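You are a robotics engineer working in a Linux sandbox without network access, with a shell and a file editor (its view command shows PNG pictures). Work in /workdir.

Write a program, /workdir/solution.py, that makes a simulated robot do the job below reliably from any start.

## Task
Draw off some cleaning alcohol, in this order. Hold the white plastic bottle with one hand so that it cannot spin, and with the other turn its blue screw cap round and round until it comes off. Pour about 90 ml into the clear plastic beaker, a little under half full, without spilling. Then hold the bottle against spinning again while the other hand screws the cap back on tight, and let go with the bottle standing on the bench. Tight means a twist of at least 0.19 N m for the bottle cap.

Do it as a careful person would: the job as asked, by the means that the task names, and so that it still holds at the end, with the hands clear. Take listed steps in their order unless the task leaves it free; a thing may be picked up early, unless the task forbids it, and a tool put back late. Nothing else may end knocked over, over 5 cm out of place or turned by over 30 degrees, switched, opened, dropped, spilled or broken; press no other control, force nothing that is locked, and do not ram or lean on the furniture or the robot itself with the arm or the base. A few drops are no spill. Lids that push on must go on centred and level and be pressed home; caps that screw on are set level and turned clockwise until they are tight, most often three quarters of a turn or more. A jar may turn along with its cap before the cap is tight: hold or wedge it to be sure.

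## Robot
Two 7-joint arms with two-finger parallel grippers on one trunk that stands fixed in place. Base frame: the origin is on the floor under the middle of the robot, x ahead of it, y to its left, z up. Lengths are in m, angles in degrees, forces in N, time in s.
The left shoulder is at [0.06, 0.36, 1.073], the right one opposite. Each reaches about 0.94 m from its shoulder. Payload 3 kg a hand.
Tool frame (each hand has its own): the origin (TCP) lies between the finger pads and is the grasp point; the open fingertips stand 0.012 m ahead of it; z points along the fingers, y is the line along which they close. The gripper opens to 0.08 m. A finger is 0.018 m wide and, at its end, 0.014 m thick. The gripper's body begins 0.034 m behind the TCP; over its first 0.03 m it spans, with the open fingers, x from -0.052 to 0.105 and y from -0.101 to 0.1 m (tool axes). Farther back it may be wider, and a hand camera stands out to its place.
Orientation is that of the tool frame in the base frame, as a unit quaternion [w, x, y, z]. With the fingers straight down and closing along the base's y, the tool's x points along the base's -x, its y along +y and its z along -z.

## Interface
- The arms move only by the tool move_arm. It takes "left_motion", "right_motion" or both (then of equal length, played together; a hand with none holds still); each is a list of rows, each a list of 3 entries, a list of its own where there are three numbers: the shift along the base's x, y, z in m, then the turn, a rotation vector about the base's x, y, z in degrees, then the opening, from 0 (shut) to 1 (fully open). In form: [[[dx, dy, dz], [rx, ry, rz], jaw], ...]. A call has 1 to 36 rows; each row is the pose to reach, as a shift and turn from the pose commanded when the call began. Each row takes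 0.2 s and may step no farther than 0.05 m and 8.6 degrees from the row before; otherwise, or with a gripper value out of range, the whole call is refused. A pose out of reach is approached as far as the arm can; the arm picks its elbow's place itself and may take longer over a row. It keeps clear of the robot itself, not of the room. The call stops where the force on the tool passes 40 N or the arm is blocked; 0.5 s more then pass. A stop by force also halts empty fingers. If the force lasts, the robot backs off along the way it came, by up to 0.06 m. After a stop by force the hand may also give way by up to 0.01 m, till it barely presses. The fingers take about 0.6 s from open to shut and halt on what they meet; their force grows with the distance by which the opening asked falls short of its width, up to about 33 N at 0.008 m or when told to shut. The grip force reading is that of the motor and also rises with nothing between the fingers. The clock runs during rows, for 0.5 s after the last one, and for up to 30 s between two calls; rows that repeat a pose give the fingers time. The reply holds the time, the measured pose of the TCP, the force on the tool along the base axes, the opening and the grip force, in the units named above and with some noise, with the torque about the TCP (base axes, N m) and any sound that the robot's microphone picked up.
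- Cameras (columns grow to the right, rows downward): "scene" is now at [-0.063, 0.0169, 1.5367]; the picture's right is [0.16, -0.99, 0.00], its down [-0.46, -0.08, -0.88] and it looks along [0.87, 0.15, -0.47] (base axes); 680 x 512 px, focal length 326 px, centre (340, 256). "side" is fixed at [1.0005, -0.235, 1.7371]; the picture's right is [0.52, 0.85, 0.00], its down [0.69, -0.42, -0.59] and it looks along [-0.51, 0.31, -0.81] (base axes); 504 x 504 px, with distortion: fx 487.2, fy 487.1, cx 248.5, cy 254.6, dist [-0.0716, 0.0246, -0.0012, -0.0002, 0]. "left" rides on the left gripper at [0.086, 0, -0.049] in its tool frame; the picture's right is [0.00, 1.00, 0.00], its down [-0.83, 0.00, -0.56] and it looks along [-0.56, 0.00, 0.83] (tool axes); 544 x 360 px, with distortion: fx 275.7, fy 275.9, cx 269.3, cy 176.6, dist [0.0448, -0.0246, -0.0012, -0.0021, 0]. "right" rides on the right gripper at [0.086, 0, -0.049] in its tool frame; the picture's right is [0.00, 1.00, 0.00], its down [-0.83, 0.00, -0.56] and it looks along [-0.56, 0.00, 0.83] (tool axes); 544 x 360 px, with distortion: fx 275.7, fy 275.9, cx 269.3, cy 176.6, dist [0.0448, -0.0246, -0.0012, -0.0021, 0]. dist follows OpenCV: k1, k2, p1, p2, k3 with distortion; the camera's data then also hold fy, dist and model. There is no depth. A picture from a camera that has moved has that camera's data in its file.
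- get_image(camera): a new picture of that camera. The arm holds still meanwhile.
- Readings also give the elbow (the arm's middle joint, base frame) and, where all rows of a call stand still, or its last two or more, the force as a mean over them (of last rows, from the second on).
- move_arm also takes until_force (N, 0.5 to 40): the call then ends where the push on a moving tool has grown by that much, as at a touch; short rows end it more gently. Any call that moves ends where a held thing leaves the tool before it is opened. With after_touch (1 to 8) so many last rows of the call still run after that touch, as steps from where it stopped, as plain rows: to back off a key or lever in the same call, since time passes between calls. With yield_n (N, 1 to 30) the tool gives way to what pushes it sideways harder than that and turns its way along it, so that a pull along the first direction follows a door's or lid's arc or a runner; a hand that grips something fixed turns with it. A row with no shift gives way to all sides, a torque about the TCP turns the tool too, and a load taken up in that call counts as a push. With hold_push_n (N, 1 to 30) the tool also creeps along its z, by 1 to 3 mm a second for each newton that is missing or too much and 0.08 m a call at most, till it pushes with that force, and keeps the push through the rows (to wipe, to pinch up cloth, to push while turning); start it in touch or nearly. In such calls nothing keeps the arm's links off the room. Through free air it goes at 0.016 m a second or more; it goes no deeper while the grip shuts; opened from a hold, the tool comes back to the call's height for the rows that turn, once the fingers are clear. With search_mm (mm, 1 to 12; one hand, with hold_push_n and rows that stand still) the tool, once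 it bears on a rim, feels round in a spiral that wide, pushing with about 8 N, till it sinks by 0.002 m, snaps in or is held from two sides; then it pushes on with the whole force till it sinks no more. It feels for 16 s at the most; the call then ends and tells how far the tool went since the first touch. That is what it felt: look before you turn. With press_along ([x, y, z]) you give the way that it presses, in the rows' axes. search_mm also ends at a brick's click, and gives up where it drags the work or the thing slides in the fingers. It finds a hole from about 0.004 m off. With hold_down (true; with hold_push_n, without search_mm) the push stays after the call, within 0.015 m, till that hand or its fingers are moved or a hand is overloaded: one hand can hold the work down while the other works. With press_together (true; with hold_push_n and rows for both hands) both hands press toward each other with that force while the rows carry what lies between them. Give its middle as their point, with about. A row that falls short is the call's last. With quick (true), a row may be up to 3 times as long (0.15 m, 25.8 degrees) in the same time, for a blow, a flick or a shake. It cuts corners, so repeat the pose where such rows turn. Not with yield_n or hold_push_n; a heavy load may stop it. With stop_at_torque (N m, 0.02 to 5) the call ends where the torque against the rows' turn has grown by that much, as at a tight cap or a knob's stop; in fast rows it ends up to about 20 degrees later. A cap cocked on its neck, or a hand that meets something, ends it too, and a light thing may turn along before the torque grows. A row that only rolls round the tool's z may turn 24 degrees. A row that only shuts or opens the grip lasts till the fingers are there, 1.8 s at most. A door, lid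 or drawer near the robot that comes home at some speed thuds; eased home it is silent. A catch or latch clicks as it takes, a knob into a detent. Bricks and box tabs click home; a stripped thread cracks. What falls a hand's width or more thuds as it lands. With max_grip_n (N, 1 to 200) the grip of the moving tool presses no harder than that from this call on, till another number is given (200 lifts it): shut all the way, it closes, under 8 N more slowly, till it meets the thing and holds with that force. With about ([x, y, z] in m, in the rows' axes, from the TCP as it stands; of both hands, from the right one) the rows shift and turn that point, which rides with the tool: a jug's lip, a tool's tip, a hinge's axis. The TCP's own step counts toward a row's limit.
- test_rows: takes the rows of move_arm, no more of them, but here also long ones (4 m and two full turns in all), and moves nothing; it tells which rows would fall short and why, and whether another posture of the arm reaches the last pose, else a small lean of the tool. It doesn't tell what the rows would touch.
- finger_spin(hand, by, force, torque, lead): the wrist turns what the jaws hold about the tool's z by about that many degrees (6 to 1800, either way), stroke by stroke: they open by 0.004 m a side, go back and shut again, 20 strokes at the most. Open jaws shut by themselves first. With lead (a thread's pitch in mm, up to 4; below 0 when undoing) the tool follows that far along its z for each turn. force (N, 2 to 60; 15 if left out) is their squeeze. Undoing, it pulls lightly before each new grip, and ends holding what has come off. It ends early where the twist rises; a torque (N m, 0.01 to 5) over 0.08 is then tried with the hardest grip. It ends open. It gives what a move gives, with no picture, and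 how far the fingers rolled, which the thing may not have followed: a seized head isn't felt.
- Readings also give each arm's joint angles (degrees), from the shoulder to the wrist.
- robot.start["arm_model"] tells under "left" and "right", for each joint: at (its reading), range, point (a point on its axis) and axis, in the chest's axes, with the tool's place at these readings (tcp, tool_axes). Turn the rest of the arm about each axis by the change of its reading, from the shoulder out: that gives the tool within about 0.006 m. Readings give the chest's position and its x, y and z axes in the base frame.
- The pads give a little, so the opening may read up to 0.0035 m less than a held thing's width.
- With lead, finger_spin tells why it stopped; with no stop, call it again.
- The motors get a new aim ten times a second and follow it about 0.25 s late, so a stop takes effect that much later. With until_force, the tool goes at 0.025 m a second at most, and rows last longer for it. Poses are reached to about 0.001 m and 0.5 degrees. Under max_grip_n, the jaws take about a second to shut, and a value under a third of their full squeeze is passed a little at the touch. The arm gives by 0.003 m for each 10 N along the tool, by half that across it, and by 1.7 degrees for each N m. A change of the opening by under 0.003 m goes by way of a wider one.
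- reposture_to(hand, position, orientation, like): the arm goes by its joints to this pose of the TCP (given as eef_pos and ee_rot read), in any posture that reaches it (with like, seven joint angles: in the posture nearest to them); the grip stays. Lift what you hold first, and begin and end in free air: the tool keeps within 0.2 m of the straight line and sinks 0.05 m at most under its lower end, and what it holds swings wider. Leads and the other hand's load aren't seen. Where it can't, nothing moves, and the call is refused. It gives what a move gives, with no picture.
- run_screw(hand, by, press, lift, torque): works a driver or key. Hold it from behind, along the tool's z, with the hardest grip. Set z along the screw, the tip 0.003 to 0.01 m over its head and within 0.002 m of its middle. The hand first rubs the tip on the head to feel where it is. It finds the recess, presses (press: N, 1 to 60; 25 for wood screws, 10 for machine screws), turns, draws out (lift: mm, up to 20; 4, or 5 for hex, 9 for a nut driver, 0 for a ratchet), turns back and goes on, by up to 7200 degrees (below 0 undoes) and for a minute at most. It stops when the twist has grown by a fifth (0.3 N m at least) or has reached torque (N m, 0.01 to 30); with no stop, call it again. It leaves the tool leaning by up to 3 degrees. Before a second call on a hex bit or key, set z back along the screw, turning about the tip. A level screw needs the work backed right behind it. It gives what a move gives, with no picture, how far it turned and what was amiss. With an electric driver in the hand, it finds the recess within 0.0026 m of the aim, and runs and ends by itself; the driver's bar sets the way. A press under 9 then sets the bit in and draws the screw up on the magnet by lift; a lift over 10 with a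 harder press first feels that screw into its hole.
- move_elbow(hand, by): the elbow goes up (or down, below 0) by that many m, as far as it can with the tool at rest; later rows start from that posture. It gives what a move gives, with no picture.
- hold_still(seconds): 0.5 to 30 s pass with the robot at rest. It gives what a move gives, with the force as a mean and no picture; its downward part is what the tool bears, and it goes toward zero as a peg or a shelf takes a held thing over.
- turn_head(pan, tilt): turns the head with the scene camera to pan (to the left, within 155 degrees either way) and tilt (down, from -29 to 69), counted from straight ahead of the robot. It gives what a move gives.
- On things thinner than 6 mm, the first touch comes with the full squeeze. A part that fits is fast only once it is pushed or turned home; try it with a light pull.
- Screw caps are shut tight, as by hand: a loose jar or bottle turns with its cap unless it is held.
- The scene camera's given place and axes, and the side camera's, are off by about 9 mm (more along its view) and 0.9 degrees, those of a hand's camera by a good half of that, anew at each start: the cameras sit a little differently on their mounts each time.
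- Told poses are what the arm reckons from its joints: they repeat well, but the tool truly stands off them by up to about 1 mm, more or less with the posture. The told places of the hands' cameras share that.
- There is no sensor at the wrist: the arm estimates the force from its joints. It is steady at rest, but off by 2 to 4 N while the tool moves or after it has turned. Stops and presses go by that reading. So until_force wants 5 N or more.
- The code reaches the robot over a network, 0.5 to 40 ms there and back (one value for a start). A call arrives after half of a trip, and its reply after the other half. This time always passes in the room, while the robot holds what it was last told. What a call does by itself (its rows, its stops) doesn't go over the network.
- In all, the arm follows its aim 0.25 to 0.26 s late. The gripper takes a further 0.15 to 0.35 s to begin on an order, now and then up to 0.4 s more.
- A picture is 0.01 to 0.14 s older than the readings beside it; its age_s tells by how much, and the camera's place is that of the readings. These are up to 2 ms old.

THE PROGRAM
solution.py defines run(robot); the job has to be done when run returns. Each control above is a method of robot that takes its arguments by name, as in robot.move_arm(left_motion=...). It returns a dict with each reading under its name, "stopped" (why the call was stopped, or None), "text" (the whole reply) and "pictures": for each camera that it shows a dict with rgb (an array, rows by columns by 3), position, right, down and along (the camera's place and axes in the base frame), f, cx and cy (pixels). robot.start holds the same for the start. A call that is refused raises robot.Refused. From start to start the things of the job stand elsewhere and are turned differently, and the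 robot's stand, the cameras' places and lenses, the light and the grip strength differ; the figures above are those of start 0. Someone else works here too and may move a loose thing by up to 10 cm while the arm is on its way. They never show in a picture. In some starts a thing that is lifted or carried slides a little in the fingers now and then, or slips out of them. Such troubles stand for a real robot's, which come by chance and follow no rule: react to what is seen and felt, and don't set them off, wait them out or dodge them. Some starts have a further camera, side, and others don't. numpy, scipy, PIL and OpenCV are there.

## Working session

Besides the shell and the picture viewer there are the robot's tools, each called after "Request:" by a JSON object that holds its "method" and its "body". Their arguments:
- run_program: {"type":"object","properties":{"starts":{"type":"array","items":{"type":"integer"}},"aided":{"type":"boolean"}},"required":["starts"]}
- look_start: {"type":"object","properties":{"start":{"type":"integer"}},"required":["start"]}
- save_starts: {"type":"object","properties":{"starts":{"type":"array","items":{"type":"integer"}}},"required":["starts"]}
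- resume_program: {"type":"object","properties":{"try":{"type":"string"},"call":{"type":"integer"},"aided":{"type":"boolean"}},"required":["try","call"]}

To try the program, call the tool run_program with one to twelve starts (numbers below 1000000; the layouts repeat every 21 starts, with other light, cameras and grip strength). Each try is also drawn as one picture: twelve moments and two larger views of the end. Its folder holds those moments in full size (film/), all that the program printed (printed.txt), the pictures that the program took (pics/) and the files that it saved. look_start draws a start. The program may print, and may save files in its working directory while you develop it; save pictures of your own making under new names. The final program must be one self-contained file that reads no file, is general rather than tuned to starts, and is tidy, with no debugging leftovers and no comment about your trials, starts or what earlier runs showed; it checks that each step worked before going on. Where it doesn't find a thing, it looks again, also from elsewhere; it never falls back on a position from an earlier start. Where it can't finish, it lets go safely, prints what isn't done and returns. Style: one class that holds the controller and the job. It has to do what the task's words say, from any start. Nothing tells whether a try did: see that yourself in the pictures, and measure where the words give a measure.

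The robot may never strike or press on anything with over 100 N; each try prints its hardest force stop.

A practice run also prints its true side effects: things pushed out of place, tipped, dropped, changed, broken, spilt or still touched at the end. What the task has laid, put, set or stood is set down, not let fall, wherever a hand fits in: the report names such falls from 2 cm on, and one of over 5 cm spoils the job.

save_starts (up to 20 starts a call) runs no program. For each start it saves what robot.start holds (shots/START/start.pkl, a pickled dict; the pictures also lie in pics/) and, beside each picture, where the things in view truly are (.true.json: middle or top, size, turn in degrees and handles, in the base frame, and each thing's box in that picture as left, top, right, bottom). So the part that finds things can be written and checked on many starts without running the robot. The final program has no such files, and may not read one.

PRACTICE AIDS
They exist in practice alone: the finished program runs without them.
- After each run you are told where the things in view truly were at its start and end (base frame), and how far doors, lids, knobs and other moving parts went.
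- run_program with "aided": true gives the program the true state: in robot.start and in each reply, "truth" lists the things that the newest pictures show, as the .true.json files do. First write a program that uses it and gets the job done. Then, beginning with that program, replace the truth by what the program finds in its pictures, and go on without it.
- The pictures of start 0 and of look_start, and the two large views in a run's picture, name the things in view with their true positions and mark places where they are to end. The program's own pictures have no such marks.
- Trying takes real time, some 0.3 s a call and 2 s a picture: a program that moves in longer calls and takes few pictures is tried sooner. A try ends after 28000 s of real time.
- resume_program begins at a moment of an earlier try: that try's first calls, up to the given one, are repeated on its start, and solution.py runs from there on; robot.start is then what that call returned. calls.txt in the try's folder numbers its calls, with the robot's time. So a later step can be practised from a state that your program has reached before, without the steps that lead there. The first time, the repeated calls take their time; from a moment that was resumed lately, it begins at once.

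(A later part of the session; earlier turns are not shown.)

```bash
cd /workdir && cat src/c_vision.py src/d_fit.py
```

```text
# ---------------------------------------------------------------- pictures

def project(view, points):
    """Pixel columns and rows of points in the base frame; far outside for those out of sight."""
    local = ((points - view.position) @ view.axes.T).astype(np.float32)
    depth = np.maximum(local[..., 2], 1e-3)
    x, y = local[..., 0] / depth, local[..., 1] / depth
    r2 = x * x + y * y
    k1, k2, p1, p2 = view.dist[:4].tolist()
    gain = 1 + r2 * (k1 + r2 * k2)
    (fx, _, cx), (_, fy, cy), _ = view.lens.tolist()
    u = fx * (x * gain + 2 * p1 * x * y + p2 * (r2 + 2 * x * x)) + cx
    v = fy * (y * gain + 2 * p2 * x * y + p1 * (r2 + 2 * y * y)) + cy
    return np.where(r2 < 2.0, u, -99), np.where(r2 < 2.0, v, -99)


def pick(image, u, v):
    """The image's values at these columns and rows, NaN outside of it."""
    maps = [np.pad(m.ravel(), (0, -m.size % 1024)).reshape(-1, 1024).astype(np.float32) for m in (u, v)]
    values = cv2.remap(image, *maps, cv2.INTER_LINEAR, borderValue=np.nan)
    return values.reshape(maps[0].size, -1)[:u.size].reshape(u.shape + image.shape[2:])


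def sample(view, image, points):
    return pick(image, *project(view, points))


def blur(image, sigma):
    return cv2.GaussianBlur(image, (0, 0), sigma)


def make_view(hand, picture):
    lens = np.array([[picture["f"], 0, picture["cx"]], [0, picture.get("fy", picture["f"]), picture["cy"]], [0, 0, 1]])
    told = np.array(picture["position"]), np.array([picture["right"], picture["down"], picture["along"]])
    return SimpleNamespace(hand=hand, lens=lens, dist=np.array(picture.get("dist", np.zeros(5))), told=told,
                           position=told[0], axes=told[1], log=np.log(blur(picture["rgb"].astype(np.float32), 0.7) + 6))


def remount(view, mount):
    """Corrects the camera's told place by a shift and a turn in its own axes."""
    position, axes = view.told
    view.position = position + mount[:3] @ axes
    view.axes = Rotation.from_rotvec(mount[3:]).as_matrix() @ axes


def mat_colour(views):
    """The logarithms of the mat's red, green and blue as one camera renders them."""
    middle = choices(np.arange(0.65, 0.96, 0.01), np.arange(-0.3, 0.31, 0.01), [USUAL_BENCH])
    logs = np.array([np.concatenate([sample(view, view.log[..., k].copy(), middle) for view in views]) for k in range(3)])
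    return (np.nanmedian(logs - logs[1], 1) + np.nanmedian(logs[1])).astype(np.float32)


def add_colours(view, mat):
    """Colour measures that are 0 on the bench's mat and about 1 on grey, blue and white things."""
    red, green, blue = np.moveaxis(view.log - mat, -1, 0)
    view.grey = np.clip((red - blue) / 0.45, -1.5, 1.5)
    view.blue = np.clip((blue - green) / 0.45, -0.4, 1.0)
    view.haze = np.clip(view.grey / 0.6, -0.3, 1.0)
    view.light = (red + green) / 2
    view.white = np.clip(view.grey, 0, 1) / 2 + np.clip(view.light, -0.3, 1.0) / 2
    view.mat = (np.abs(blur(view.grey, 1.0)) < 0.27) & (np.abs(blur(view.blue, 1.0)) < 0.25)


def mat_texture(view, plane):
    """The mat's fine mottling as seen from straight above, and where it was seen."""
    seen = cv2.erode(view.mat.astype(np.float32), np.ones((7, 7)))
    seen = np.nan_to_num(sample(view, seen, plane))
    light = np.nan_to_num(sample(view, view.light, plane)) * seen
    fine, coarse = (blur(light, s) / (blur(seen, s) + 1e-4) for s in (1.2, 4.0))
    return np.clip(fine - coarse, -0.02, 0.02) * seen, seen


def match_patches(first, second, reach):
    """Pairs of cells at which two top views of the mat show the same patch."""
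    (a, seen_a), (b, seen_b), half = first, second, 20
    shared = cv2.blur(seen_a * seen_b, (2 * half + 1, 2 * half + 1))
    edge = half + reach
    for i, j in product(range(edge, a.shape[0] - edge, 25), range(edge, a.shape[1] - edge, 25)):
        if shared[i, j] < 0.85:
            continue
        fit = cv2.matchTemplate(b[i - edge:i + edge + 1, j - edge:j + edge + 1],
                                a[i - half:i + half + 1, j - half:j + half + 1], cv2.TM_CCOEFF_NORMED)
        k, m = np.unravel_index(fit.argmax(), fit.shape)
        if fit[k, m] > 0.5 and 0 < min(k, m) and max(k, m) < 2 * reach:
            dk, dm = ((t[0] - t[2]) / (2 * (t[0] - 2 * t[1] + t[2]) - 1e-9) for t in (fit[k - 1:k + 2, m], fit[k, m - 1:m + 2]))
            yield (i, j), (i + k + dk - reach, j + m + dm - reach)


def rough_bench_height(views):
    """The height of the plane on which the views agree best about where the mat is."""
    heights = np.arange(0.70, 1.05, 0.01)
    planes = lattice(np.arange(*AREA[0], 0.015), np.arange(*AREA[1], 0.015), heights)
    mats = [sample(view, view.mat.astype(np.float32), planes) for view in views]
    both = sum(np.nansum(a * b, (0, 1)) for a, b in combinations(mats, 2))
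    either = sum(np.nansum(a + b - a * b, (0, 1)) for a, b in combinations(mats, 2))
    return heights[np.argmax(both / (either + 1))]


def calibrate(views):
    """Both hand cameras' mounts and the bench's height, from patches of the mat seen in two views."""
    cell, corner = 0.002, np.array([AREA[0][0], AREA[1][0]])
    unknown = np.r_[np.zeros(12), rough_bench_height(views)]
    spread = np.tile([0.01, 0.01, 0.015, 0.015, 0.015, 0.015], 2)

    def adopt(x):
        for view in views:
            remount(view, x[:6] if view.hand == "left" else x[6:12])

    def ray(view, cells):
        points = np.c_[corner + cell * cells, np.full(len(cells), unknown[12])]
        return (points - view.position) @ view.axes.T

    def land(view, rays, height):
        way = rays @ view.axes
        return view.position[:2] + way[:, :2] * (height - view.position[2]) / way[:, 2:]

    def misfit(x):
        adopt(x)
        gaps = [land(a, ray_a, x[12]) - land(b, ray_b, x[12]) for a, ray_a, b, ray_b in pairs]
        return np.r_[np.concatenate(gaps).ravel() / 0.001, x[:12] / spread]

    for reach in (24, 6):
        plane = lattice(np.arange(*AREA[0], cell), np.arange(*AREA[1], cell), [unknown[12]])[:, :, 0]
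        tops = [mat_texture(view, plane) for view in views]
        pairs = []
        for (a, top_a), (b, top_b) in combinations(zip(views, tops), 2):
            cells = np.array(list(match_patches(top_a, top_b, reach)))
            if len(cells):
                pairs.append((a, ray(a, cells[:, 0]), b, ray(b, cells[:, 1])))
        if len(pairs) < len(views):
            raise RuntimeError("too little of the bench is seen")
        for loss in ("soft_l1", "cauchy"):
            fit = optimize.least_squares(misfit, unknown, loss=loss, x_scale=0.01)
            unknown = fit.x
        adopt(unknown)
        DEBUG("calibrate", len(pairs), len(fit.fun) // 2, np.median(np.abs(fit.fun)).round(2), (unknown * 1000).round(1))
    return {"left": unknown[:6], "right": unknown[6:12]}, unknown[12]


def cover(view, point_sets):
    """Mask of the pixels that the convex hulls of these sets of points cover."""
    mask = np.zeros(view.log.shape[:2], np.uint8)
    for points in point_sets:
        pixels = np.c_[project(view, points)]
        pixels = pixels[pixels[:, 0] != -99]
        if len(pixels) > 2:
            cv2.fillConvexPoly(mask, cv2.convexHull(np.rint(pixels).astype(np.int32)), 1)
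    return mask > 0


def finger_mask(view, position, axes, width):
    """Pixels in which a hand's camera sees its own fingers."""
    box = lattice([-0.011, 0.011], [0.0, 1.0], np.linspace(-0.04, 0.012, 8)).reshape(-1, 3)
    box[:, 1] = width / 2 - 0.002 + box[:, 1] * (0.022 - 0.3 * box[:, 2])
    return cover(view, [position + (box * [1, side, 1]) @ axes.T for side in (-1, 1)])


def shell(part, foot, grown=0.0):
    """Points on the surface of an upright part."""
    around = np.radians(np.arange(0, 360, 20))
    middle = part[1][-1][1] / 2 + part[1][0][1] / 2
    return foot + np.concatenate([np.c_[(r + grown) * np.cos(around), (r + grown) * np.sin(around),
                                        np.full(around.size, h + grown * np.sign(h - middle))] for r, h in part[1]])


def without(view, parts, foot):
    """The view with the pixels of an upright thing hidden."""
    mask = cover(view, [shell(part, foot, 0.004) for part in parts])
    return SimpleNamespace(**{**vars(view), "hidden": view.hidden | mask})


def outline(eye, profile, feet, axes, steps):
    """The right and left halves of a profile's outline seen from eye, for each foot and axis."""
    r, h = np.array(profile).T
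    height = np.sum((eye - feet) * axes, -1, keepdims=True)
    toward = eye - feet - height * axes
    distance = np.linalg.norm(toward, axis=-1, keepdims=True) + 1e-9
    slope = np.diff(r) / (np.diff(h) + 1e-7)
    grazing = np.arccos(np.clip((r[:-1] + slope * (height - h[:-1])) / distance, -1, 1))
    knots = 2 * len(slope)
    along = np.arange(steps * (r[0] == 0), steps * (knots - 1 - (r[-1] == 0)) + 1) / steps
    mix = np.maximum(1 - np.abs(np.arange(knots)[:, None] - along), 0)
    angle = (np.repeat(grazing, 2, -1) @ mix)[..., None]
    r, h = ((np.repeat(x, 2)[1:-1] @ mix)[:, None] for x in (r, h))
    front = (toward / distance)[:, None]
    middle = feet[:, None] + h * axes[:, None] + r * np.cos(angle) * front
    wing = r * np.sin(angle) * np.cross(axes[:, None], front)
    return np.stack([middle + wing, (middle - wing)[:, ::-1]], 1)


def outline_score(views, parts, feet, axes, grain):
    """How clearly the views show the parts' outlines at each pose, to within about grain metres."""
    axes = np.broadcast_to(axes, feet.shape)
    scores = []
    for colour, profile in parts:
        total, seen = np.zeros(len(feet)), np.zeros(len(feet))
        for view in views:
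            distance = np.linalg.norm(np.median(feet, 0) + axes[0] * profile[-1][1] - view.position)
            gap = float(np.clip(grain * view.lens[0, 0] / distance, 1.5, 12))
            image = blur(getattr(view, colour), gap / 2)
            image[view.hidden] = np.nan
            u, v = project(view, outline(view.position, profile, feet, axes, 3 if len(feet) > 1500 else 8))
            du, dv = np.diff(u), np.diff(v)
            length = np.hypot(du, dv) + 1e-6
            u, v = u[..., 1:] - du / 2, v[..., 1:] - dv / 2
            inner, outer = (pick(image, u + k * dv / length, v - k * du / length) for k in (gap, -gap))
            step = np.clip(inner - outer, -0.2, 0.8) if image.ndim == 2 else 1 - 0.3 / (0.3 + np.linalg.norm(inner - outer, axis=-1))
            length = np.where(length < 150, length, 0)
            weight = length / (length.sum((1, 2), keepdims=True) + 1e-6) * np.isfinite(step)
            total += np.nansum(weight * step, (1, 2))
            seen += weight.sum((1, 2))
        scores.append(total / np.maximum(seen, 0.5 * min(len(views), 6)))
    return np.mean(scores, 0)


def climb(score, guesses, steps, grain):
    """Refines the best few distinct guesses on ever finer lattices. Gives the winner and its score."""
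    offsets = choices(*[[0, -step, step] if step else [0] for step in steps])
    guesses, found = guesses[np.argsort(-score(guesses, grain))], []
    while len(guesses) and len(found) < 5:
        found.append(guesses[0])
        guesses = guesses[np.any(np.abs(guesses - guesses[0]) > 2.5 * np.array(steps), 1)]
    found, shrink = np.array(found), 1.0
    while grain * shrink > 0.0001:
        shrink *= 0.86
        near = found[:, None] + offsets * shrink
        fits = score(near.reshape(-1, len(steps)), grain * shrink).reshape(len(found), -1)
        found = near[np.arange(len(found)), fits.argmax(1)]
    best = max(found, key=lambda one: score(one[None], grain / 4)[0])
    return best, float(score(best[None], 0.002)[0])


def find(views, parts, centre, radius, free_height=False):
    """The foot of the upright thing made of these parts within radius of centre, and how well it fits."""
    grain = float(np.clip(radius / 14, 0.002, 0.008))
    span = np.arange(-radius, radius + 1e-6, grain)
    feet = centre + lattice(span, span, span[::2] if free_height else [0.0]).reshape(-1, 3)
    if len(feet) > 2500:
        colour, profile = parts[-1]
        core = [sample(view, getattr(view, colour), feet + UP * (profile[0][1] + profile[-1][1]) / 2) for view in views]
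        core = np.nansum(core, 0) / (np.isfinite(core).sum(0) + 1)
        feet = feet[core >= min(core.max(), 0.2)]
    return climb(lambda x, g: outline_score(views, parts, x, UP, g), feet, [grain, grain, grain * free_height], grain)


def cap_rise(views, foot, axis, grain):
    """How far above its seat the cap is on a bottle, and how clearly it shows there."""
    rises = np.arange(-0.002, 0.015, 0.0002)
    scores = outline_score(views, (CAP_ON,), foot + rises[:, None] * axis, axis, grain)
    return rises[scores.argmax()], scores.max()


def hollowness(views, centre, way):
    """Above 0 if the cap's end that faces this way shows a bright rim round a darker hollow; 0 if it isn't seen."""
    across = Rotation.from_rotvec(np.outer(np.radians(np.arange(0, 360, 10)), way)).apply(heading(bearing_of(way) + 90))
    end, signs = centre + 0.008 * way, []
    for view in views:
        rim, inside = (sample(view, np.where(view.hidden, np.nan, view.log[..., 2]), end + r * across) for r in (0.0147, 0.01))
        if unit(view.position - end) @ way > 0.4 and np.isfinite(rim - inside).mean() > 0.7:
            signs.append(np.nanmedian(rim - inside) - 0.08)
    return sum(signs)


def cap_attitude(views, foot):
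    """The foot of a loose cap that lies about here, on an end or on its side, and the way its open end faces."""
    def on_side(lies, grain):
        ways = heading(lies[:, 2])
        return outline_score(views, (CAP,), at_height(lies, foot[2] + 0.016) - 0.008 * ways, ways, grain)

    near = np.arange(-0.015, 0.0151, 0.003)
    lie, side_fit = climb(on_side, choices(foot[0] + near, foot[1] + near, np.arange(0, 180, 15)), [0.003, 0.003, 15], 0.003)
    flat, flat_fit = find(views, (CAP,), foot, 0.02)
    DEBUG("attitude", flat, flat_fit, lie, side_fit)
    if max(flat_fit, side_fit) < 0.37:
        raise RuntimeError("the cap isn't seen lying on the bench")
    foot, axis, half = (flat, UP, 0.008) if flat_fit > side_fit else (at_height(lie, foot[2]), heading(lie[2]), 0.016)
    DEBUG("hollow", [hollowness(views, foot + half * UP, way) for way in (axis, -axis)])
    return foot, max((-axis, axis), key=lambda way: hollowness(views, foot + half * UP, way))


def map_cell(points):
    """Indices of points in the bench map; those beyond it get its border."""
    return tuple(np.rint((np.clip(points[..., k], low, high - CELL) - low) / CELL).astype(int)
                 for k, (low, high) in enumerate(AREA))


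def map_bench(views, bench):
    """Which cells belong to the bench's top, and the height to allow for what lies on each."""
    planes = lattice(*(np.arange(low, high - 1e-6, CELL) for low, high in AREA), bench + np.array([0, 0.008, 0.02]))
    shown = np.array([sample(view, np.where(view.hidden, np.nan, view.mat).astype(np.float32), planes) for view in views])
    seen, as_mat = np.isfinite(shown).sum(0), np.nansum(shown, 0)
    labels, _ = ndimage.label(ndimage.binary_opening((as_mat > 0.3 * seen)[..., 0], iterations=3))
    mat_cells = np.argwhere(labels == 1 + np.argmax(np.bincount(labels.ravel(), minlength=2)[1:]))
    hull = cv2.convexHull(mat_cells[:, ::-1].astype(np.int32))
    top = cv2.fillConvexPoly(np.zeros(labels.shape, np.uint8), hull, 1) > 0
    inside = ndimage.binary_erosion(top, iterations=5)
    taken = inside & ((as_mat < 0.25 * seen) & (seen > 1)).any(-1)
    # The views agree about the mat round a flat thing, while a tall one hides another part of it in each.
    hides_mat = (seen - as_mat > 0.9)[..., 1]
    labels, count = ndimage.label(ndimage.binary_dilation(taken, iterations=2))
    around = inside & ~ndimage.binary_dilation(taken, iterations=3)
    heights = np.zeros(top.shape)
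    for label in range(1, count + 1):
        thing = taken & (labels == label)
        belt = around & ndimage.binary_dilation(thing, iterations=6)
        DEBUG("thing", np.argwhere(thing).mean(0) * CELL + [AREA[0][0], AREA[1][0]], thing.sum(), round(hides_mat[belt].mean(), 2))
        heights[thing] = TALL if hides_mat[belt].sum() > 0.06 * belt.sum() and thing.sum() > 60 else FLAT
    heights[~top & (np.arange(len(top))[:, None] > mat_cells[:, 0].mean())] = TALL
    return top, heights


def liquid_level(view, foot):
    """Height of the liquid's edge on the beaker's near wall, a dark line over a brighter band, and its strength."""
    toward = view.position - foot
    heights, around = np.arange(0.008, 0.072, 0.00025), np.arctan2(toward[1], toward[0]) + np.radians(np.arange(-46, 47, 2))
    wall = foot + heights[:, None, None] * UP + BEAKER_BORE * np.c_[np.cos(around), np.sin(around), 0 * around]
    light = np.nan_to_num(sample(view, view.light, wall))
    gap = int(round(2.5 * np.linalg.norm(toward) / view.lens[0, 0] / 0.00025))
    below, line, above = light[:-2 * gap], light[gap:-gap], light[2 * gap:]
    strength = np.percentile(ndimage.uniform_filter1d(0.7 * below + 0.3 * above - line, 7, axis=1), 35, axis=1)
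    strength[heights[gap:-gap] < BEAKER_FLOOR + 0.002] = 0
    return heights[gap + np.argmax(strength)], strength.max()
```

```bash
cd /workdir && cat src/e_arm.py src/z_run.py dev/dbg.py
```

```text
# ---------------------------------------------------------------- arms

def make_arm(start, hand):
    model = start["arm_model"][hand]
    chest, frame = np.array(start["chest position"]), np.array(start["chest axes"])
    return SimpleNamespace(side=SIDE[hand], zero=np.radians(model["at"]), limits=np.radians(model["range"]).T,
                           points=chest + model["point"] @ frame, hinges=unit(model["axis"] @ frame),
                           tcp=chest + model["tcp"] @ frame,
                           axes=Rotation.from_matrix((model["tool_axes"] @ frame).T).as_matrix())


def forward(arm, postures):
    """TCP, tool axes, joint places and joint axes for each posture."""
    turn, shift = np.tile(np.eye(3), (len(postures), 1, 1)), np.zeros((len(postures), 3))
    points, hinges = [], []
    for point, hinge, angle in zip(arm.points, arm.hinges, (postures - arm.zero).T[..., None, None]):
        points.append(turn @ point + shift)
        hinges.append(turn @ hinge)
        skew = np.cross(np.eye(3), hinge)
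        turn = turn @ (np.eye(3) + np.sin(angle) * skew + (1 - np.cos(angle)) * (skew @ skew))
        shift = points[-1] - turn @ point
    return turn @ arm.tcp + shift, turn @ arm.axes, np.stack(points, 1), np.stack(hinges, 1)


def solve(arm, postures, position, axes, rounds):
    """Postures near the given ones that reach the poses, by damped least squares."""
    for _ in range(rounds):
        tcp, now, points, hinges = forward(arm, postures)
        error = np.concatenate([position - tcp, 0.15 * np.cross(now, axes, axis=-2).sum(-1)], 1)
        rates = np.concatenate([np.cross(hinges, tcp[:, None] - points), 0.3 * hinges], 2)
        step = (rates @ np.linalg.solve(rates.swapaxes(1, 2) @ rates + 1e-4 * np.eye(6), error[..., None]))[..., 0]
        postures = np.clip(postures + step / np.maximum(1, np.abs(step).max(1, keepdims=True) / 0.35), *arm.limits)
    return postures


def seeded(arm, seeds, position, axes):
    """Postures like the seeds, swung toward the poses, that reach them."""
    postures = np.array(np.broadcast_to(seeds, (len(position), 7)))
    postures[:, 0] -= arm.side * np.radians(bearing_of(position - arm.points[0]))
    return solve(arm, postures, position, axes, 25)


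def arm_balls(arm, postures, tool_balls):
    """Centres and radii of balls that cover the forearm, the wrist and the hand."""
    tcp, axes, points, hinges = forward(arm, postures)
    elbow, wrist, lobe = points[:, 3], points[:, 5], -arm.side * hinges[:, 5]
    back = hinges[:, 4] * np.sign(np.sum(hinges[:, 4] * (elbow - wrist), 1, keepdims=True))
    links = [(wrist, 0.055), ((wrist + tcp - 0.207 * axes[..., 2]) / 2, 0.052), (wrist + 0.075 * lobe, 0.055),
             (wrist + 0.07 * lobe + 0.09 * back, 0.05), (wrist + 0.04 * lobe + 0.17 * back, 0.06),
             (wrist + 0.26 * back, 0.065), (elbow, 0.10)]
    centres = np.concatenate([tcp[:, None] + tool_balls[:, :3] @ axes.swapaxes(1, 2), np.stack([c for c, _ in links], 1)], 1)
    return centres, np.r_[tool_balls[:, 3], [r for _, r in links]]


def gripper_balls(width, bottle_grip=None):
    """Balls for a gripper opened so wide, and for the bottle if it is gripped that far over its foot."""
    balls = [(0, side * (width / 2 + out), z, r) for side in (-1, 1) for out, z, r in ((0.008, 0, 0.011), (0.012, -0.02, 0.015))]
    if bottle_grip is not None:
        balls += [(h - bottle_grip, 0, 0, r) for h, r in ((0.029, 0.029), (0.055, 0.029), (0.08, 0.029), (0.098, 0.029), (0.134, 0.016))]
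        balls += [(0.01 - bottle_grip, 0.019 * np.cos(a), 0.019 * np.sin(a), 0.01) for a in np.arange(6) * np.pi / 3]
    return np.concatenate([balls, HAND_BALLS])


def gap_between(centres, radii, other_centres, other_radii):
    """The least gap between each set of balls and one other set."""
    return np.min([(np.linalg.norm(centres - centre, axis=-1) - radii).min(1) - radius
                   for centre, radius in zip(other_centres, other_radii)], 0)


def between(start, end, share):
    """The pose that share of the way from one pose to another."""
    turn = Rotation.from_rotvec(turn_between(start[1], end[1]) * share).as_matrix()
    return start[0] + (end[0] - start[0]) * share, turn @ start[1]


def strides(start, end, metres, degrees):
    """How many steps of at most this size lead from one pose to another."""
    far = np.linalg.norm(end[0] - start[0], axis=-1).max() / metres
    turn = np.degrees(np.linalg.norm(turn_between(start[1], end[1]), axis=-1).max()) / degrees
    return max(1, int(np.ceil(max(far, turn))))


def shortfall(value, least, ample):
    """Cost of a margin: none where it is ample, 1 at the least that will do, and prohibitive under that."""
    return np.clip((ample - value) / (ample - least), 0, 3) ** 2 + HOPELESS * (value < least)


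def on_bottle(lie, height):
    """The point of a held bottle's axis at this height, from its lie: the ring's place in the tool frame and its lean."""
    lean = lie[..., 3]
    return lie[..., :3] + (height - RING_HEIGHT) * np.stack([np.cos(lean), 0 * lean, np.sin(lean)], -1)


def upright_lie(grip_height):
    return np.array([RING_HEIGHT - grip_height, 0, 0, 0])


def stance(pose, lie):
    """Foot and axis, in the base frame, of a bottle with this lie in a hand at this pose."""
    foot = on_bottle(lie, 0.0)
    return pose[0] + foot @ pose[1].T, (on_bottle(lie, 1.0) - foot) @ pose[1].T


def cheapest(plans, what):
    if not plans:
        raise RuntimeError(f"found no way to {what}")
    return min(plans, key=lambda plan: plan.cost)


def feasible(cost, **columns):
    """The plans that can be carried out, cheapest first, from arrays with one entry for each."""
    return [SimpleNamespace(cost=cost[k], **{name: column[k] for name, column in columns.items()})
            for k in np.argsort(cost) if cost[k] < HOPELESS]


def run(robot):
    AlcoholJob(robot).run()


import pickle, time, traceback
np.set_printoptions(precision=4, suppress=True, linewidth=250)
_LOG = []
def DEBUG(*a):
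    def f(x):
        if isinstance(x, SimpleNamespace): return {k: (np.degrees(v).round().astype(int).tolist() if k in('start','end') else np.round(v,3).tolist() if not isinstance(v,str) else v) for k,v in vars(x).items() if k not in('axes','path')}
        return round(float(x),4) if isinstance(x,(float,np.floating)) else x
    with open('log.txt','a') as o: print(*map(f,a), file=o)
class _Spy:
    def __init__(s, robot):
        s._r=robot; s.start=robot.start; s.Refused=robot.Refused; s.n=0; s.last=robot.start; s.job=None
    def __getattr__(s, name):
        def call(**kw):
            s.n+=1
            try: o=getattr(s._r,name)(**kw)
            except s._r.Refused as e:
                DEBUG('  #%d'%s.n,name,'REFUSED',str(e),{k:v for k,v in kw.items() if 'motion' not in k}); raise
            who='<'.join(f.name for f in traceback.extract_stack()[-2:-6:-1])
            T={t['name']:t for t in o.get('truth',[])}
            tr=' '.join(f"{k}={T[n]['centre']}/{T[n]['tilt']}" for k,n in(('B','isopropanol bottle'),('C','bottle cap'),('K','plastic beaker')) if n in T)
            if name=='get_image':
                j=s.job; c=kw['camera']
                pickle.dump({'cam':o['pictures'][c],'o':{'truth':o.get('truth',[])},'reading':{k:v for k,v in s.last.items() if k!='pictures'},'who':who,
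                    'state':{k:getattr(j,k,None) for k in('mats','mounts','bench','place','grip','capped')}},open(f'{c[0]}{s.n}.pkl','wb'))
                DEBUG('  #%d'%s.n,'pic',c,who,tr)
            else:
                s.last=o; h=kw.get('hand') or ('left' if 'left_motion' in kw else 'right')
                extra=[l for l in o['text'].split('\n') if not l.startswith(('left_','right_','chest','head','clock','left joints allow','right joints allow'))]
                DEBUG('  #%d'%s.n,name,h,who,'t',o['clock'],o[h+'_eef_pos'],'q',np.round(o[h+'_joint angles']).astype(int).tolist(),'F',o[h+'_contact_force'],'w',o[h+'_gripper_width'],extra,tr)
            return o
        return call
def run(robot):
    spy=_Spy(robot); job=AlcoholJob(spy); spy.job=job
    try: job.run()
    except Exception as e:
        DEBUG('CRASH',traceback.format_exc()); print('CRASH',repr(e))
    pickle.dump({k:v for k,v in vars(job).items() if k not in('robot','reading')},open('job.pkl','wb'))
def resumed(robot, run, n):
    import glob
    spy=_Spy(robot); job=AlcoholJob.__new__(AlcoholJob); spy.job=job
    vars(job).update(pickle.load(open(f'/workdir/runs/{run}/job.pkl','rb')))
    vars(job).update(pickle.load(open(glob.glob(f'/workdir/runs/{run}/[lr]{n}.pkl')[0],'rb'))['state'])
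    job.robot=spy; job.reading=robot.start
    job.opening={h:0.0 if robot.start[h+'_grip_force']>10 else robot.start[h+'_gripper_width'] for h in SIDE}
    return job
```

```bash
cd /workdir && sed -n 1,400p src/f_job.py
```

```text
class AlcoholJob:
    """Controls the two arms through the job. A step that goes wrong raises RuntimeError and is begun anew."""

    def __init__(self, robot):
        self.robot = robot
        self.reading = robot.start
        self.arms = {hand: make_arm(robot.start, hand) for hand in SIDE}
        self.opening = {hand: 0.08 for hand in SIDE}
        self.bench = USUAL_BENCH
        self.mats = self.mounts = None  # found by the first survey
        self.to_edge = self.to_clutter = None  # distances over the bench map
        self.place = {}  # feet of the things that stand on the bench
        self.grip = None  # how the bottle is held
        self.cap_hand = None  # the hand that holds the loose cap
        self.cap_faces = -UP  # the way of its open end
        self.way_back = []  # hands and poses that lead out of the pouring pose
        self.capped, self.to_pour, self.tightened = True, True, False
        self.dry_tilt = 77.0  # nothing more is expected to flow before this tilt
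        self.most_seen_ml = 0.0
        self.setbacks = 0
        self.chance = np.random.default_rng(0)

    # ------------------------------------------------------------ moving

    def pose(self, hand):
        quaternion = np.roll(self.reading[f"{hand}_ee_rot"], -1)
        return np.array(self.reading[f"{hand}_eef_pos"]), Rotation.from_quat(quaternion).as_matrix()

    def posture(self, hand):
        return np.radians([self.reading[f"{hand}_joint angles"]])

    def holds(self, hand, diameter):
        return abs(self.reading[f"{hand}_gripper_width"] - (diameter - 0.0015)) < 0.003

    def follow(self, hand, poses, **options):
        """Plays one row for each pose. Gives why it was stopped, if it was."""
        for first in range(0, len(poses), 36):
            position, axes = self.pose(hand)
            rows = [[(p - position).tolist(), np.degrees(turn_between(axes, a)).tolist(), self.opening[hand] / 0.08]
                    for p, a in poses[first:first + 36]]
            self.reading = self.robot.move_arm(**{f"{hand}_motion": rows}, **options)
            if self.reading["stopped"]:
                return self.reading["stopped"]
        return None

    def move(self, hand, *poses, pace=1.0):
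        """Goes smoothly from pose to pose on straight lines."""
        rows, last = [], self.pose(hand)
        for pose in poses:
            count = strides(last, pose, 0.026 * pace, 4.8 * pace) + 1
            rows += [between(last, pose, (1 - np.cos(np.pi * k / count)) / 2) for k in range(1, count + 1)]
            last = pose
        stopped = self.follow(hand, rows + [last])
        if stopped or strides(self.pose(hand), last, 0.006, 2.5) > 1:
            raise RuntimeError(f"the {hand} hand didn't get there ({stopped or 'it fell short'})")
        if strides(self.pose(hand), last, 0.0008, 0.5) > 1:
            self.follow(hand, [last, last])

    def jaws(self, hand, *openings):
        for self.opening[hand] in openings:
            row = [[0, 0, 0], [0, 0, 0], self.opening[hand] / 0.08]
            self.reading = self.robot.move_arm(**{f"{hand}_motion": [row, row]})

    def touch_down(self, hand, depth):
        """Lowers the hand slowly till what it holds bears on something. Tells whether it does."""
        position, axes = self.pose(hand)
        return bool(self.follow(hand, [(position - UP * d, axes) for d in np.arange(0.0008, depth, 0.0008)], until_force=6))

    def wait(self, seconds):
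        self.reading = self.robot.hold_still(seconds=seconds)

    def overhead(self, hand, position, axes):
        """The pose in free air over this one, drawn in toward the shoulder where the arm is too short for it."""
        high = at_height(position, self.bench + FREE_HEIGHT)
        to_wrist = high - 0.207 * axes[:, 2] - self.arms[hand].points[0]
        return high - 1.15 * max(0, np.linalg.norm(to_wrist) - 0.765) * heading(bearing_of(to_wrist)), axes

    def rise(self, hand):
        position, axes = self.pose(hand)
        if position[2] < self.bench + FREE_HEIGHT - 0.01:
            clear = at_height(position, max(position[2], self.bench + SIGHT_HEIGHT))
            self.move(hand, (clear, axes), self.overhead(hand, position, axes))

    def travel(self, hand, pose, posture=None):
        """Goes by the joints to a pose in free air, in legs that stay high over the bench."""
        arm = self.arms[hand]
        if posture is None:
            posture = seeded(arm, FROM_ABOVE, pose[0][None], pose[1])[0]
        self.rise(hand)
        start = self.posture(hand)
        legs = 1 + int(np.degrees(np.abs(posture - start)[0, :6].max()) / 50)
        for leg in range(1, legs + 1):
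            via = start + (posture - start) * leg / legs
            position, axes = (part[0] for part in forward(arm, via)[:2])
            centres, radii = arm_balls(arm, via, HAND_BALLS)
            lowest = min(position[2] - 0.04, (centres[0, :, 2] - radii)[centres[0, :, 0] > AREA[0][0]].min(initial=9))
            position, axes = pose if leg == legs else (position + UP * max(0, self.bench + 0.22 - lowest), axes)
            self.reading = self.robot.reposture_to(
                hand=hand, position=position.tolist(), orientation=np.roll(Rotation.from_matrix(axes).as_quat(), 1).tolist(),
                like=np.degrees(solve(arm, via, position, axes, 8)[0]).tolist())
        if strides(self.pose(hand), pose, 0.01, 3) > 1:
            raise RuntimeError(f"the {hand} arm didn't reach its posture")

    def park(self, hand):
        if strides(self.pose(hand), mirrored(hand, PARK), 0.02, 5) > 1:
            self.travel(hand, mirrored(hand, PARK))

    # ------------------------------------------------------------ seeing

    def picture(self, hand):
        view = make_view(hand, self.robot.get_image(camera=hand)["pictures"][hand])
        view.tool = (*self.pose(hand), self.reading[f"{hand}_gripper_width"])
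        return view

    def develop(self, view):
        add_colours(view, self.mats[view.hand])
        remount(view, self.mounts[view.hand])
        view.hidden = finger_mask(view, *view.tool)
        return view

    def look(self, hand):
        return self.develop(self.picture(hand))

    def survey(self, shift):
        """Looks over the bench with both hands, finds the things of the job and maps the rest."""
        views = []
        for hand in SIDE:
            for number, pose in enumerate(SURVEY):
                position, axes = mirrored(hand, pose)
                (self.move if number else self.travel)(hand, (position + shift, axes))
                views.append(self.picture(hand))
        if self.mounts is None:
            self.mats = {hand: mat_colour([view for view in views if view.hand == hand]) for hand in SIDE}
            for view in views:
                add_colours(view, self.mats[view.hand])
            self.mounts, self.bench = calibrate(views)
        views = [self.develop(view) for view in views]
        self.place = {}
        self.locate("bottle", views)
        self.capped = cap_rise(views, self.place["bottle"], UP, 0.002)[1] > 0.3
        DEBUG("capped", *cap_rise(views, self.place["bottle"], UP, 0.002))
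        views = [without(view, (BODY, RING, CAP_ON), self.place["bottle"]) for view in views]
        self.cap_faces = -UP
        if not self.capped:
            self.locate("cap", views)
            self.place["cap"], self.cap_faces = cap_attitude(views, self.place["cap"])
            views = [without(view, (CAP,), self.place["cap"]) for view in views]
        self.locate("beaker", views)
        views = [without(view, (BEAKER,), self.place["beaker"]) for view in views]
        top, heights = map_bench(views, self.bench)
        self.to_edge = CELL * (ndimage.distance_transform_edt(top) - ndimage.distance_transform_edt(~top))
        self.to_clutter = {height: CELL * ndimage.distance_transform_edt(heights < height) for height in (FLAT, TALL)}

    def locate(self, name, views):
        foot, score = find(views, (THINGS[name].part,), np.array([0.8, 0.0, self.bench]), 0.56)
        DEBUG("survey", name, foot, score)
        if score < THINGS[name].least_score:
            raise RuntimeError(f"the {name} isn't seen standing on the bench")
        self.place[name] = foot

    def confirm(self, name, view, may_be_hidden=False):
        """Checks that a thing still stands where it was. Gives its foot as this view shows it."""
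        thing, before = THINGS[name], self.place[name]
        foot, score = find([view], (thing.part,), before, 0.02)
        DEBUG("confirm", name, foot, score)
        if score < thing.least_score or apart(foot, before) > 0.012:
            foot, score = find([view], (thing.part,), before, 0.12)
            DEBUG("confirm wide", name, foot, score)
            moved = score > thing.least_score + 0.12 and apart(foot, before) > 0.012
            if moved:
                self.place[name] = foot
            if moved or not may_be_hidden:
                raise RuntimeError(f"the {name} is no longer seen where it was")
        elif apart(foot, before) > 0.004 and not may_be_hidden:
            self.place[name] = foot
        return foot

    def confirm_cap(self, hand):
        """Checks that the loose cap still lies where and how it is thought to."""
        foot, faces = cap_attitude([self.look(hand)], self.place["cap"])
        if faces @ self.cap_faces < 0.8 or apart(foot, self.place["cap"]) > 0.015:
            raise RuntimeError("the cap doesn't lie as it was thought to")
        if apart(foot, self.place["cap"]) > 0.004:
            self.place["cap"] = foot

    def sight(self, hand, part, foot):
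        """The foot of a small upright part, from two looks from opposite sides whose errors cancel."""
        position = at_height(foot, self.bench + SIGHT_HEIGHT)
        bearing = bearing_of(foot - self.arms[hand].points[0])
        rolls = [(position, aim(bearing, 90, -SIDE[hand] * roll)) for roll in np.linspace(45, 225, 10)]
        self.travel(hand, self.overhead(hand, *rolls[0]))
        self.move(hand, rolls[0])
        views = [self.look(hand)]
        self.follow(hand, [(self.pose(hand)[0], self.pose(hand)[1] @ rolls[0][1].T @ axes) for _, axes in rolls[1:]])
        self.move(hand, rolls[-1])
        views.append(self.look(hand))
        found, score = find(views, (part,), foot, 0.014, free_height=True)
        DEBUG("sight", foot, found, score)
        if score < 0.4:
            raise RuntimeError("the cap or the neck isn't seen from above")
        return found

    def see_in_hand(self, hand, parts, guesses):
        """The lie of the held parts that best fits a picture from their hand. It leans only if the guesses do."""
        view, pose = self.look(hand), self.pose(hand)
        view.hidden[:] = False
        lie, fit = climb(lambda lies, grain: outline_score([view], parts, *stance(pose, lies), grain),
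                         guesses, [0.003, 0.001, 0.003, min(0.06, np.ptp(guesses[:, 3]))], 0.003)
        DEBUG("in hand", (lie[:3] * 1000).round(1), np.degrees(lie[3]).round(1), round(fit, 2))
        if fit < 0.2:
            raise RuntimeError(f"what the {hand} hand should hold isn't seen in it")
        return lie

    def bottle_parts(self):
        return *HELD_BOTTLE, HELD_CAP[0] if self.capped else NECK

    def check_grip(self):
        """Notes how the bottle lies in the fingers now, and objects if it has slid far."""
        grip = self.grip
        if self.reading[f"{grip.hand}_gripper_width"] < 0.015:
            raise RuntimeError("the bottle has slipped out of the fingers")
        slides = choices(np.arange(grip.height - 0.125, 0.0091, 0.003), [0], np.arange(-0.018, 0.0331, 0.003), np.arange(-4, 5) * 0.09)
        seen = self.see_in_hand(grip.hand, self.bottle_parts(), grip.first_seen + slides)
        grip.lie = upright_lie(grip.height) + seen - grip.first_seen
        if np.any(np.abs(grip.lie - grip.known_lie) > [0.015, 0.008, 0.009, 0.14]):
            grip.known_lie = grip.lie
            raise RuntimeError("the bottle has slid in the fingers")

    # ------------------------------------------------------------ planning

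    def room(self, points, ignore):
        """Distance of points from the things on the bench."""
        cells, over = map_cell(points), points[..., 2] - self.bench
        prisms = [(distance[cells], height) for height, distance in self.to_clutter.items()]
        prisms += [(apart(points, foot) - THINGS[name].radius, THINGS[name].height)
                   for name, foot in self.place.items() if name not in ignore]
        return np.min([np.hypot(np.maximum(beside, 0), np.maximum(over - height, 0)) for beside, height in prisms], 0)

    def rehearse(self, hand, postures, path, tool_balls, ignore=("bottle",), other_arm=None):
        """Follows many paths in thought. Gives their costs by the worst moment, and the postures at their ends."""
        arm, cost = self.arms[hand], 0.0
        count = max(len(np.atleast_2d(position)) for position, _ in path)
        postures = np.broadcast_to(postures, (count, 7))
        for start, end in zip(path, path[1:]):
            steps = strides(start, end, 0.03, 12)
            for step in range(1, steps + 1):
                position, axes = between(start, end, step / steps)
                before, postures = postures, solve(arm, postures, position, axes, 3)
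                tcp, reached, joints, _ = forward(arm, postures)
                miss = np.linalg.norm(tcp - position, axis=-1) + 0.1 * np.abs(reached - axes).max((1, 2))
                stretch = np.linalg.norm(joints[:, 5] - joints[:, 0], axis=-1)
                to_limit = np.degrees(np.minimum(postures - arm.limits[0], arm.limits[1] - postures).min(1))
                centres, radii = arm_balls(arm, postures, tool_balls)
                off_bench = np.hypot(np.maximum(-self.to_edge[map_cell(centres)] - 0.01, 0),
                                     np.maximum(centres[..., 2] - self.bench, 0)) - radii
                now = (HOPELESS * (miss > 0.002) + shortfall(to_limit, 4, 20) + shortfall(-stretch, -0.709, -0.67)
                       + shortfall(stretch, 0.27, 0.35) + shortfall(-np.degrees(np.abs(postures - before).max(1)), -35, -15)
                       + shortfall(joints[:, 3, 2] - joints[:, 0, 2], -0.03, 0.08)
                       + shortfall(arm.side * joints[:, 3, 1], 0.08, 0.22)
                       + shortfall(off_bench[:, len(tool_balls) - len(HAND_BALLS):].min(1), 0.005, 0.012)
                       + 2 * shortfall(off_bench[:, len(tool_balls):].min(1), 0.012, 0.035)
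                       + 2 * shortfall((self.room(centres, ignore) - radii).min(1), 0.004, 0.03))
                if other_arm is not None:
                    now += shortfall(gap_between(centres, radii, *other_arm), 0.03, 0.07)
                cost = np.maximum(cost, now)
        # After a setback, chance has a say among the good ways, so that the same one isn't taken again and again.
        return cost + self.chance.uniform(0, min(0.25 * self.setbacks, 1.5), count), postures

    def balls_of(self, hand, *postures):
        """Balls that cover an arm with the bottle in all of these postures."""
        centres, radii = arm_balls(self.arms[hand], np.vstack(postures), gripper_balls(0.058, HOLD_HEIGHT))
        return np.vstack(centres), np.tile(radii, len(centres))

    def free_spots(self, room, ignore):
        spots = choices(np.arange(0.5, 0.86, 0.025), np.arange(-0.45, 0.46, 0.025), [self.bench])
        return spots[(self.to_edge[map_cell(spots)] > 0.06) & (self.room(spots, ignore) > room)]

    def grip_path(self, position, axes):
        """From free air down in front of the bottle and in."""
        back = -heading(bearing_of(axes[..., 2]))
        return [(at_height(position + (STAND_OFF + 0.04) * back, self.bench + FREE_HEIGHT), axes),
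                (position + STAND_OFF * back, axes), (position, axes)]

    def plan_grips(self, hand, feet, heights):
        """Ways to take the bottle from the side, were it at any of these feet."""
        options = choices(feet, np.arange(-75, 76, 15), heights, FROM_SIDE)
        feet, heights = options[:, :3], options[:, 4]
        bearings = bearing_of(feet - self.arms[hand].points[0]) + options[:, 3]
        path = self.grip_path(feet + heights[:, None] * UP, aim(bearings, 0.0))
        start = seeded(self.arms[hand], options[:, 5:], *path[0])
        cost, end = self.rehearse(hand, start, path, gripper_balls(0.08))
        return feasible(cost + 0.1 * np.abs(end[:, 2]), hand=[hand] * len(cost), foot=feet, bearing=bearings,
                        height=heights, start=start, end=end)

    def carry_path(self, start, lie, foot, bearing, lift):
        """Up, across and down till the bottle stands upright on foot."""
        lean = np.degrees(lie[3])
        kept = np.clip(lean, -4, 18)  # to right a bottle that leans outward, the wrist would come too low
        axes = aim(bearing, kept - lean)
        end = foot + 0.025 * abs(np.sin(np.radians(kept))) * UP - axes @ on_bottle(lie, 0.0)
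        high = end[..., 2] + lift
        return [start, (at_height(start[0], high), start[1]), (at_height(end, high), axes), (end, axes)]

    def plan_carries(self, hand, posture, lie, feet):
        """Ways to set the held bottle down at any of these feet and withdraw."""
        start = tuple(part[0] for part in forward(self.arms[hand], np.atleast_2d(posture))[:2])
        options = choices(feet, np.arange(-75, 76, 15), LIFTS)
        bearings = bearing_of(start[1][:, 2]) + options[:, 3]
        path = self.carry_path(start, lie, options[:, :3], bearings, options[:, 4])
        cost, end = self.rehearse(hand, posture, path, gripper_balls(0.058, RING_HEIGHT - lie[0]))
        cost = np.maximum(cost, self.rehearse(hand, end, self.grip_path(*path[-1])[::-1], gripper_balls(0.08))[0])
        return feasible(cost + 15 * options[:, 4] + np.abs(options[:, 3]) / 400, foot=options[:, :3], bearing=bearings, lift=options[:, 4])

    def pour_pose(self, lie, style, tilt):
        """The hand's pose at this tilt of the bottle; from 65 degrees on its lip is over the beaker's middle.

        The style tells the bearing of the axis that the bottle tilts about, to which side it tilts, by how much
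        the hand comes to lie above it, and how far the hand is swung outward before it begins.
        """
        bearing, way, above, swing = np.moveaxis(style, -1, 0)
        early = max(0.0, 1 - tilt / 45)
        spin = Rotation.from_rotvec(np.multiply.outer(-way * above * (1 - early), [1, 0, 0]), degrees=True).as_matrix()
        bearing = bearing + swing * early
        lip = aim(bearing, 0.0, way * max(tilt, 65)) @ spin @ on_bottle(lie, BOTTLE_HEIGHT - 0.001)
        back = np.interp(tilt, [0, 45, 65], [0.06, 0.04, 0]) * heading(bearing)
        return at_height(self.place["beaker"] - lip - back, self.bench + POUR_HEIGHT), aim(bearing, 0.0, way * tilt) @ spin

    def pour_path(self, start, lie, style, lift):
        """From the bench to beside the beaker, then tilting over it."""
        tilts = [self.pour_pose(lie, style, tilt) for tilt in (0, 45, 65, 96)]
        high = start[0][2] + lift
        return [start, (at_height(start[0], high), start[1]), (at_height(tilts[0][0], high), tilts[0][1])] + tilts

    def plan_pours(self, hand, posture):
        """Ways to pour for a hand that holds the bottle on the bench in this posture."""
        start = tuple(part[0] for part in forward(self.arms[hand], np.atleast_2d(posture))[:2])
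        straight = bearing_of(self.place["beaker"] - self.arms[hand].points[0])
        options = choices(straight + np.arange(-60, 61, 12), (1, -1), (5, 20, 35, 50), (0, 30 * SIDE[hand]), LIFTS)
        style, lift = options[:, :4], options[:, 4]
        balls = gripper_balls(0.058, HOLD_HEIGHT)
        cost, end = self.rehearse(hand, posture, self.pour_path(start, upright_lie(HOLD_HEIGHT), style, lift), balls)
        sight_line = self.sight_lines(bearing_of(self.place["beaker"] - self.arms[OTHER[hand]].points[0]), 0.3, 45)
        cost += 3 * shortfall(gap_between(*arm_balls(self.arms[hand], end, balls), sight_line, np.zeros(12)), -0.11, 0.1)
        return feasible(cost + 15 * lift + style[:, 2] / 80 + np.abs(style[:, 3]) / 300, style=style, lift=lift, end=end)

    def sight_lines(self, bearing, distance, slope):
        """Twelve points from near the beaker to a camera that looks down on it along this bearing and slope."""
        back = -np.asarray(distance)[..., None] * aim(bearing, slope)[..., 2]
        return self.place["beaker"] + 0.04 * UP + back[..., None, :] * np.linspace(0.15, 1, 12)[:, None]

    def plan_watches(self, hand, coming_arm, other_arm):
        """Poses from which this hand's camera sees the beaker past the other arm, and poses to wait in as it comes."""
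        arm = self.arms[hand]
        holds = [(CAMERA_LEAN - 4, 180, *FROM_ABOVE[0])] + [(4 - CAMERA_LEAN, 0, *seed) for seed in FROM_SIDE]
        options = choices(bearing_of(self.place["beaker"] - arm.points[0]) + np.arange(-60, 61, 15),
                          (0.2, 0.25, 0.3, 0.36), (45, 35), holds)
        bearing, distance, slope, lean, roll = options[:, :5].T
        lines, axes = self.sight_lines(bearing, distance, slope), aim(bearing, slope + lean, roll)
        far = self.sight_lines(bearing, 0.42, slope)[:, -1] - axes @ CAMERA
        path = [(at_height(far, self.bench + FREE_HEIGHT), axes), (lines[:, -1] - axes @ CAMERA, axes)]
        start = seeded(arm, options[:, 5:], *path[0])
        cost, _ = self.rehearse(hand, start, path, gripper_balls(0.08), (), other_arm)
        cost += shortfall(gap_between(lines, np.zeros(12), *other_arm), 0.018, 0.05)
        cost += shortfall(gap_between(*arm_balls(arm, start, gripper_balls(0.08)), *coming_arm), 0.035, 0.08)
        return feasible(cost + 4 * distance + (45 - slope) / 10 + 0.3 * (roll == 0),
                        high=list(zip(*path[0])), low=list(zip(*path[1])), start=start)

    def plan_watched_pour(self):
        """The best pour from the present grip that the other hand can watch, and how; else None twice."""
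        hand, pairs = self.grip.hand, []
        for plan in self.plan_pours(hand, self.posture(hand))[:40]:
            plan.path = self.pour_path(self.pose(hand), self.grip.lie, plan.style, plan.lift)
            postures = [self.posture(hand)]
            for leg, share in product(range(1, 6), (0, 0.3, 0.6)):
                postures.append(solve(self.arms[hand], postures[-1], *between(*plan.path[leg:leg + 2], share), 8))
            watches = self.plan_watches(OTHER[hand], self.balls_of(hand, *postures[:10]), self.balls_of(hand, postures[10], plan.end))
            pairs += [(plan, watch) for watch in watches[:1]]
            if len(pairs) == 8:
                break
        return min(pairs, key=lambda pair: pair[0].cost + 0.7 * pair[1].cost, default=(None, None))

    def cap_spots(self, hand, foot):
        """Places on this hand's side of a bottle where its cap may be laid, and their costs."""
        ignore = ("bottle", "cap")
        spots = self.free_spots(0.045, ignore)
        under_way = np.min([self.room(foot + share * (spots - foot), ignore) for share in (0.4, 0.6, 0.8)], 0)
        return spots, (3 * apart(spots, foot) + 0.6 * (under_way < 0.02) + shortfall(self.to_edge[map_cell(spots)], 0.03, 0.12)
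                       + shortfall(-apart(spots, self.arms[hand].points[0]), -REACH_FROM_ABOVE, -0.62)
                       + shortfall(apart(spots, self.place["beaker"]), 0.09, 0.2)
                       + shortfall(SIDE[hand] * (spots - foot)[:, 1], 0.1, 0.17))

    def plan_stations(self, hand, feet):
        """Ways for this hand to hold the bottle at any of these feet while the other one works the cap."""
        shoulder = self.arms[OTHER[hand]].points[0]
        feet = feet[apart(feet, shoulder) < REACH_FROM_ABOVE]
        if not len(feet) or apart(self.place.get("cap", shoulder), shoulder) > REACH_FROM_ABOVE:
            return []
        plans = self.plan_grips(hand, feet, [HOLD_HEIGHT])
```

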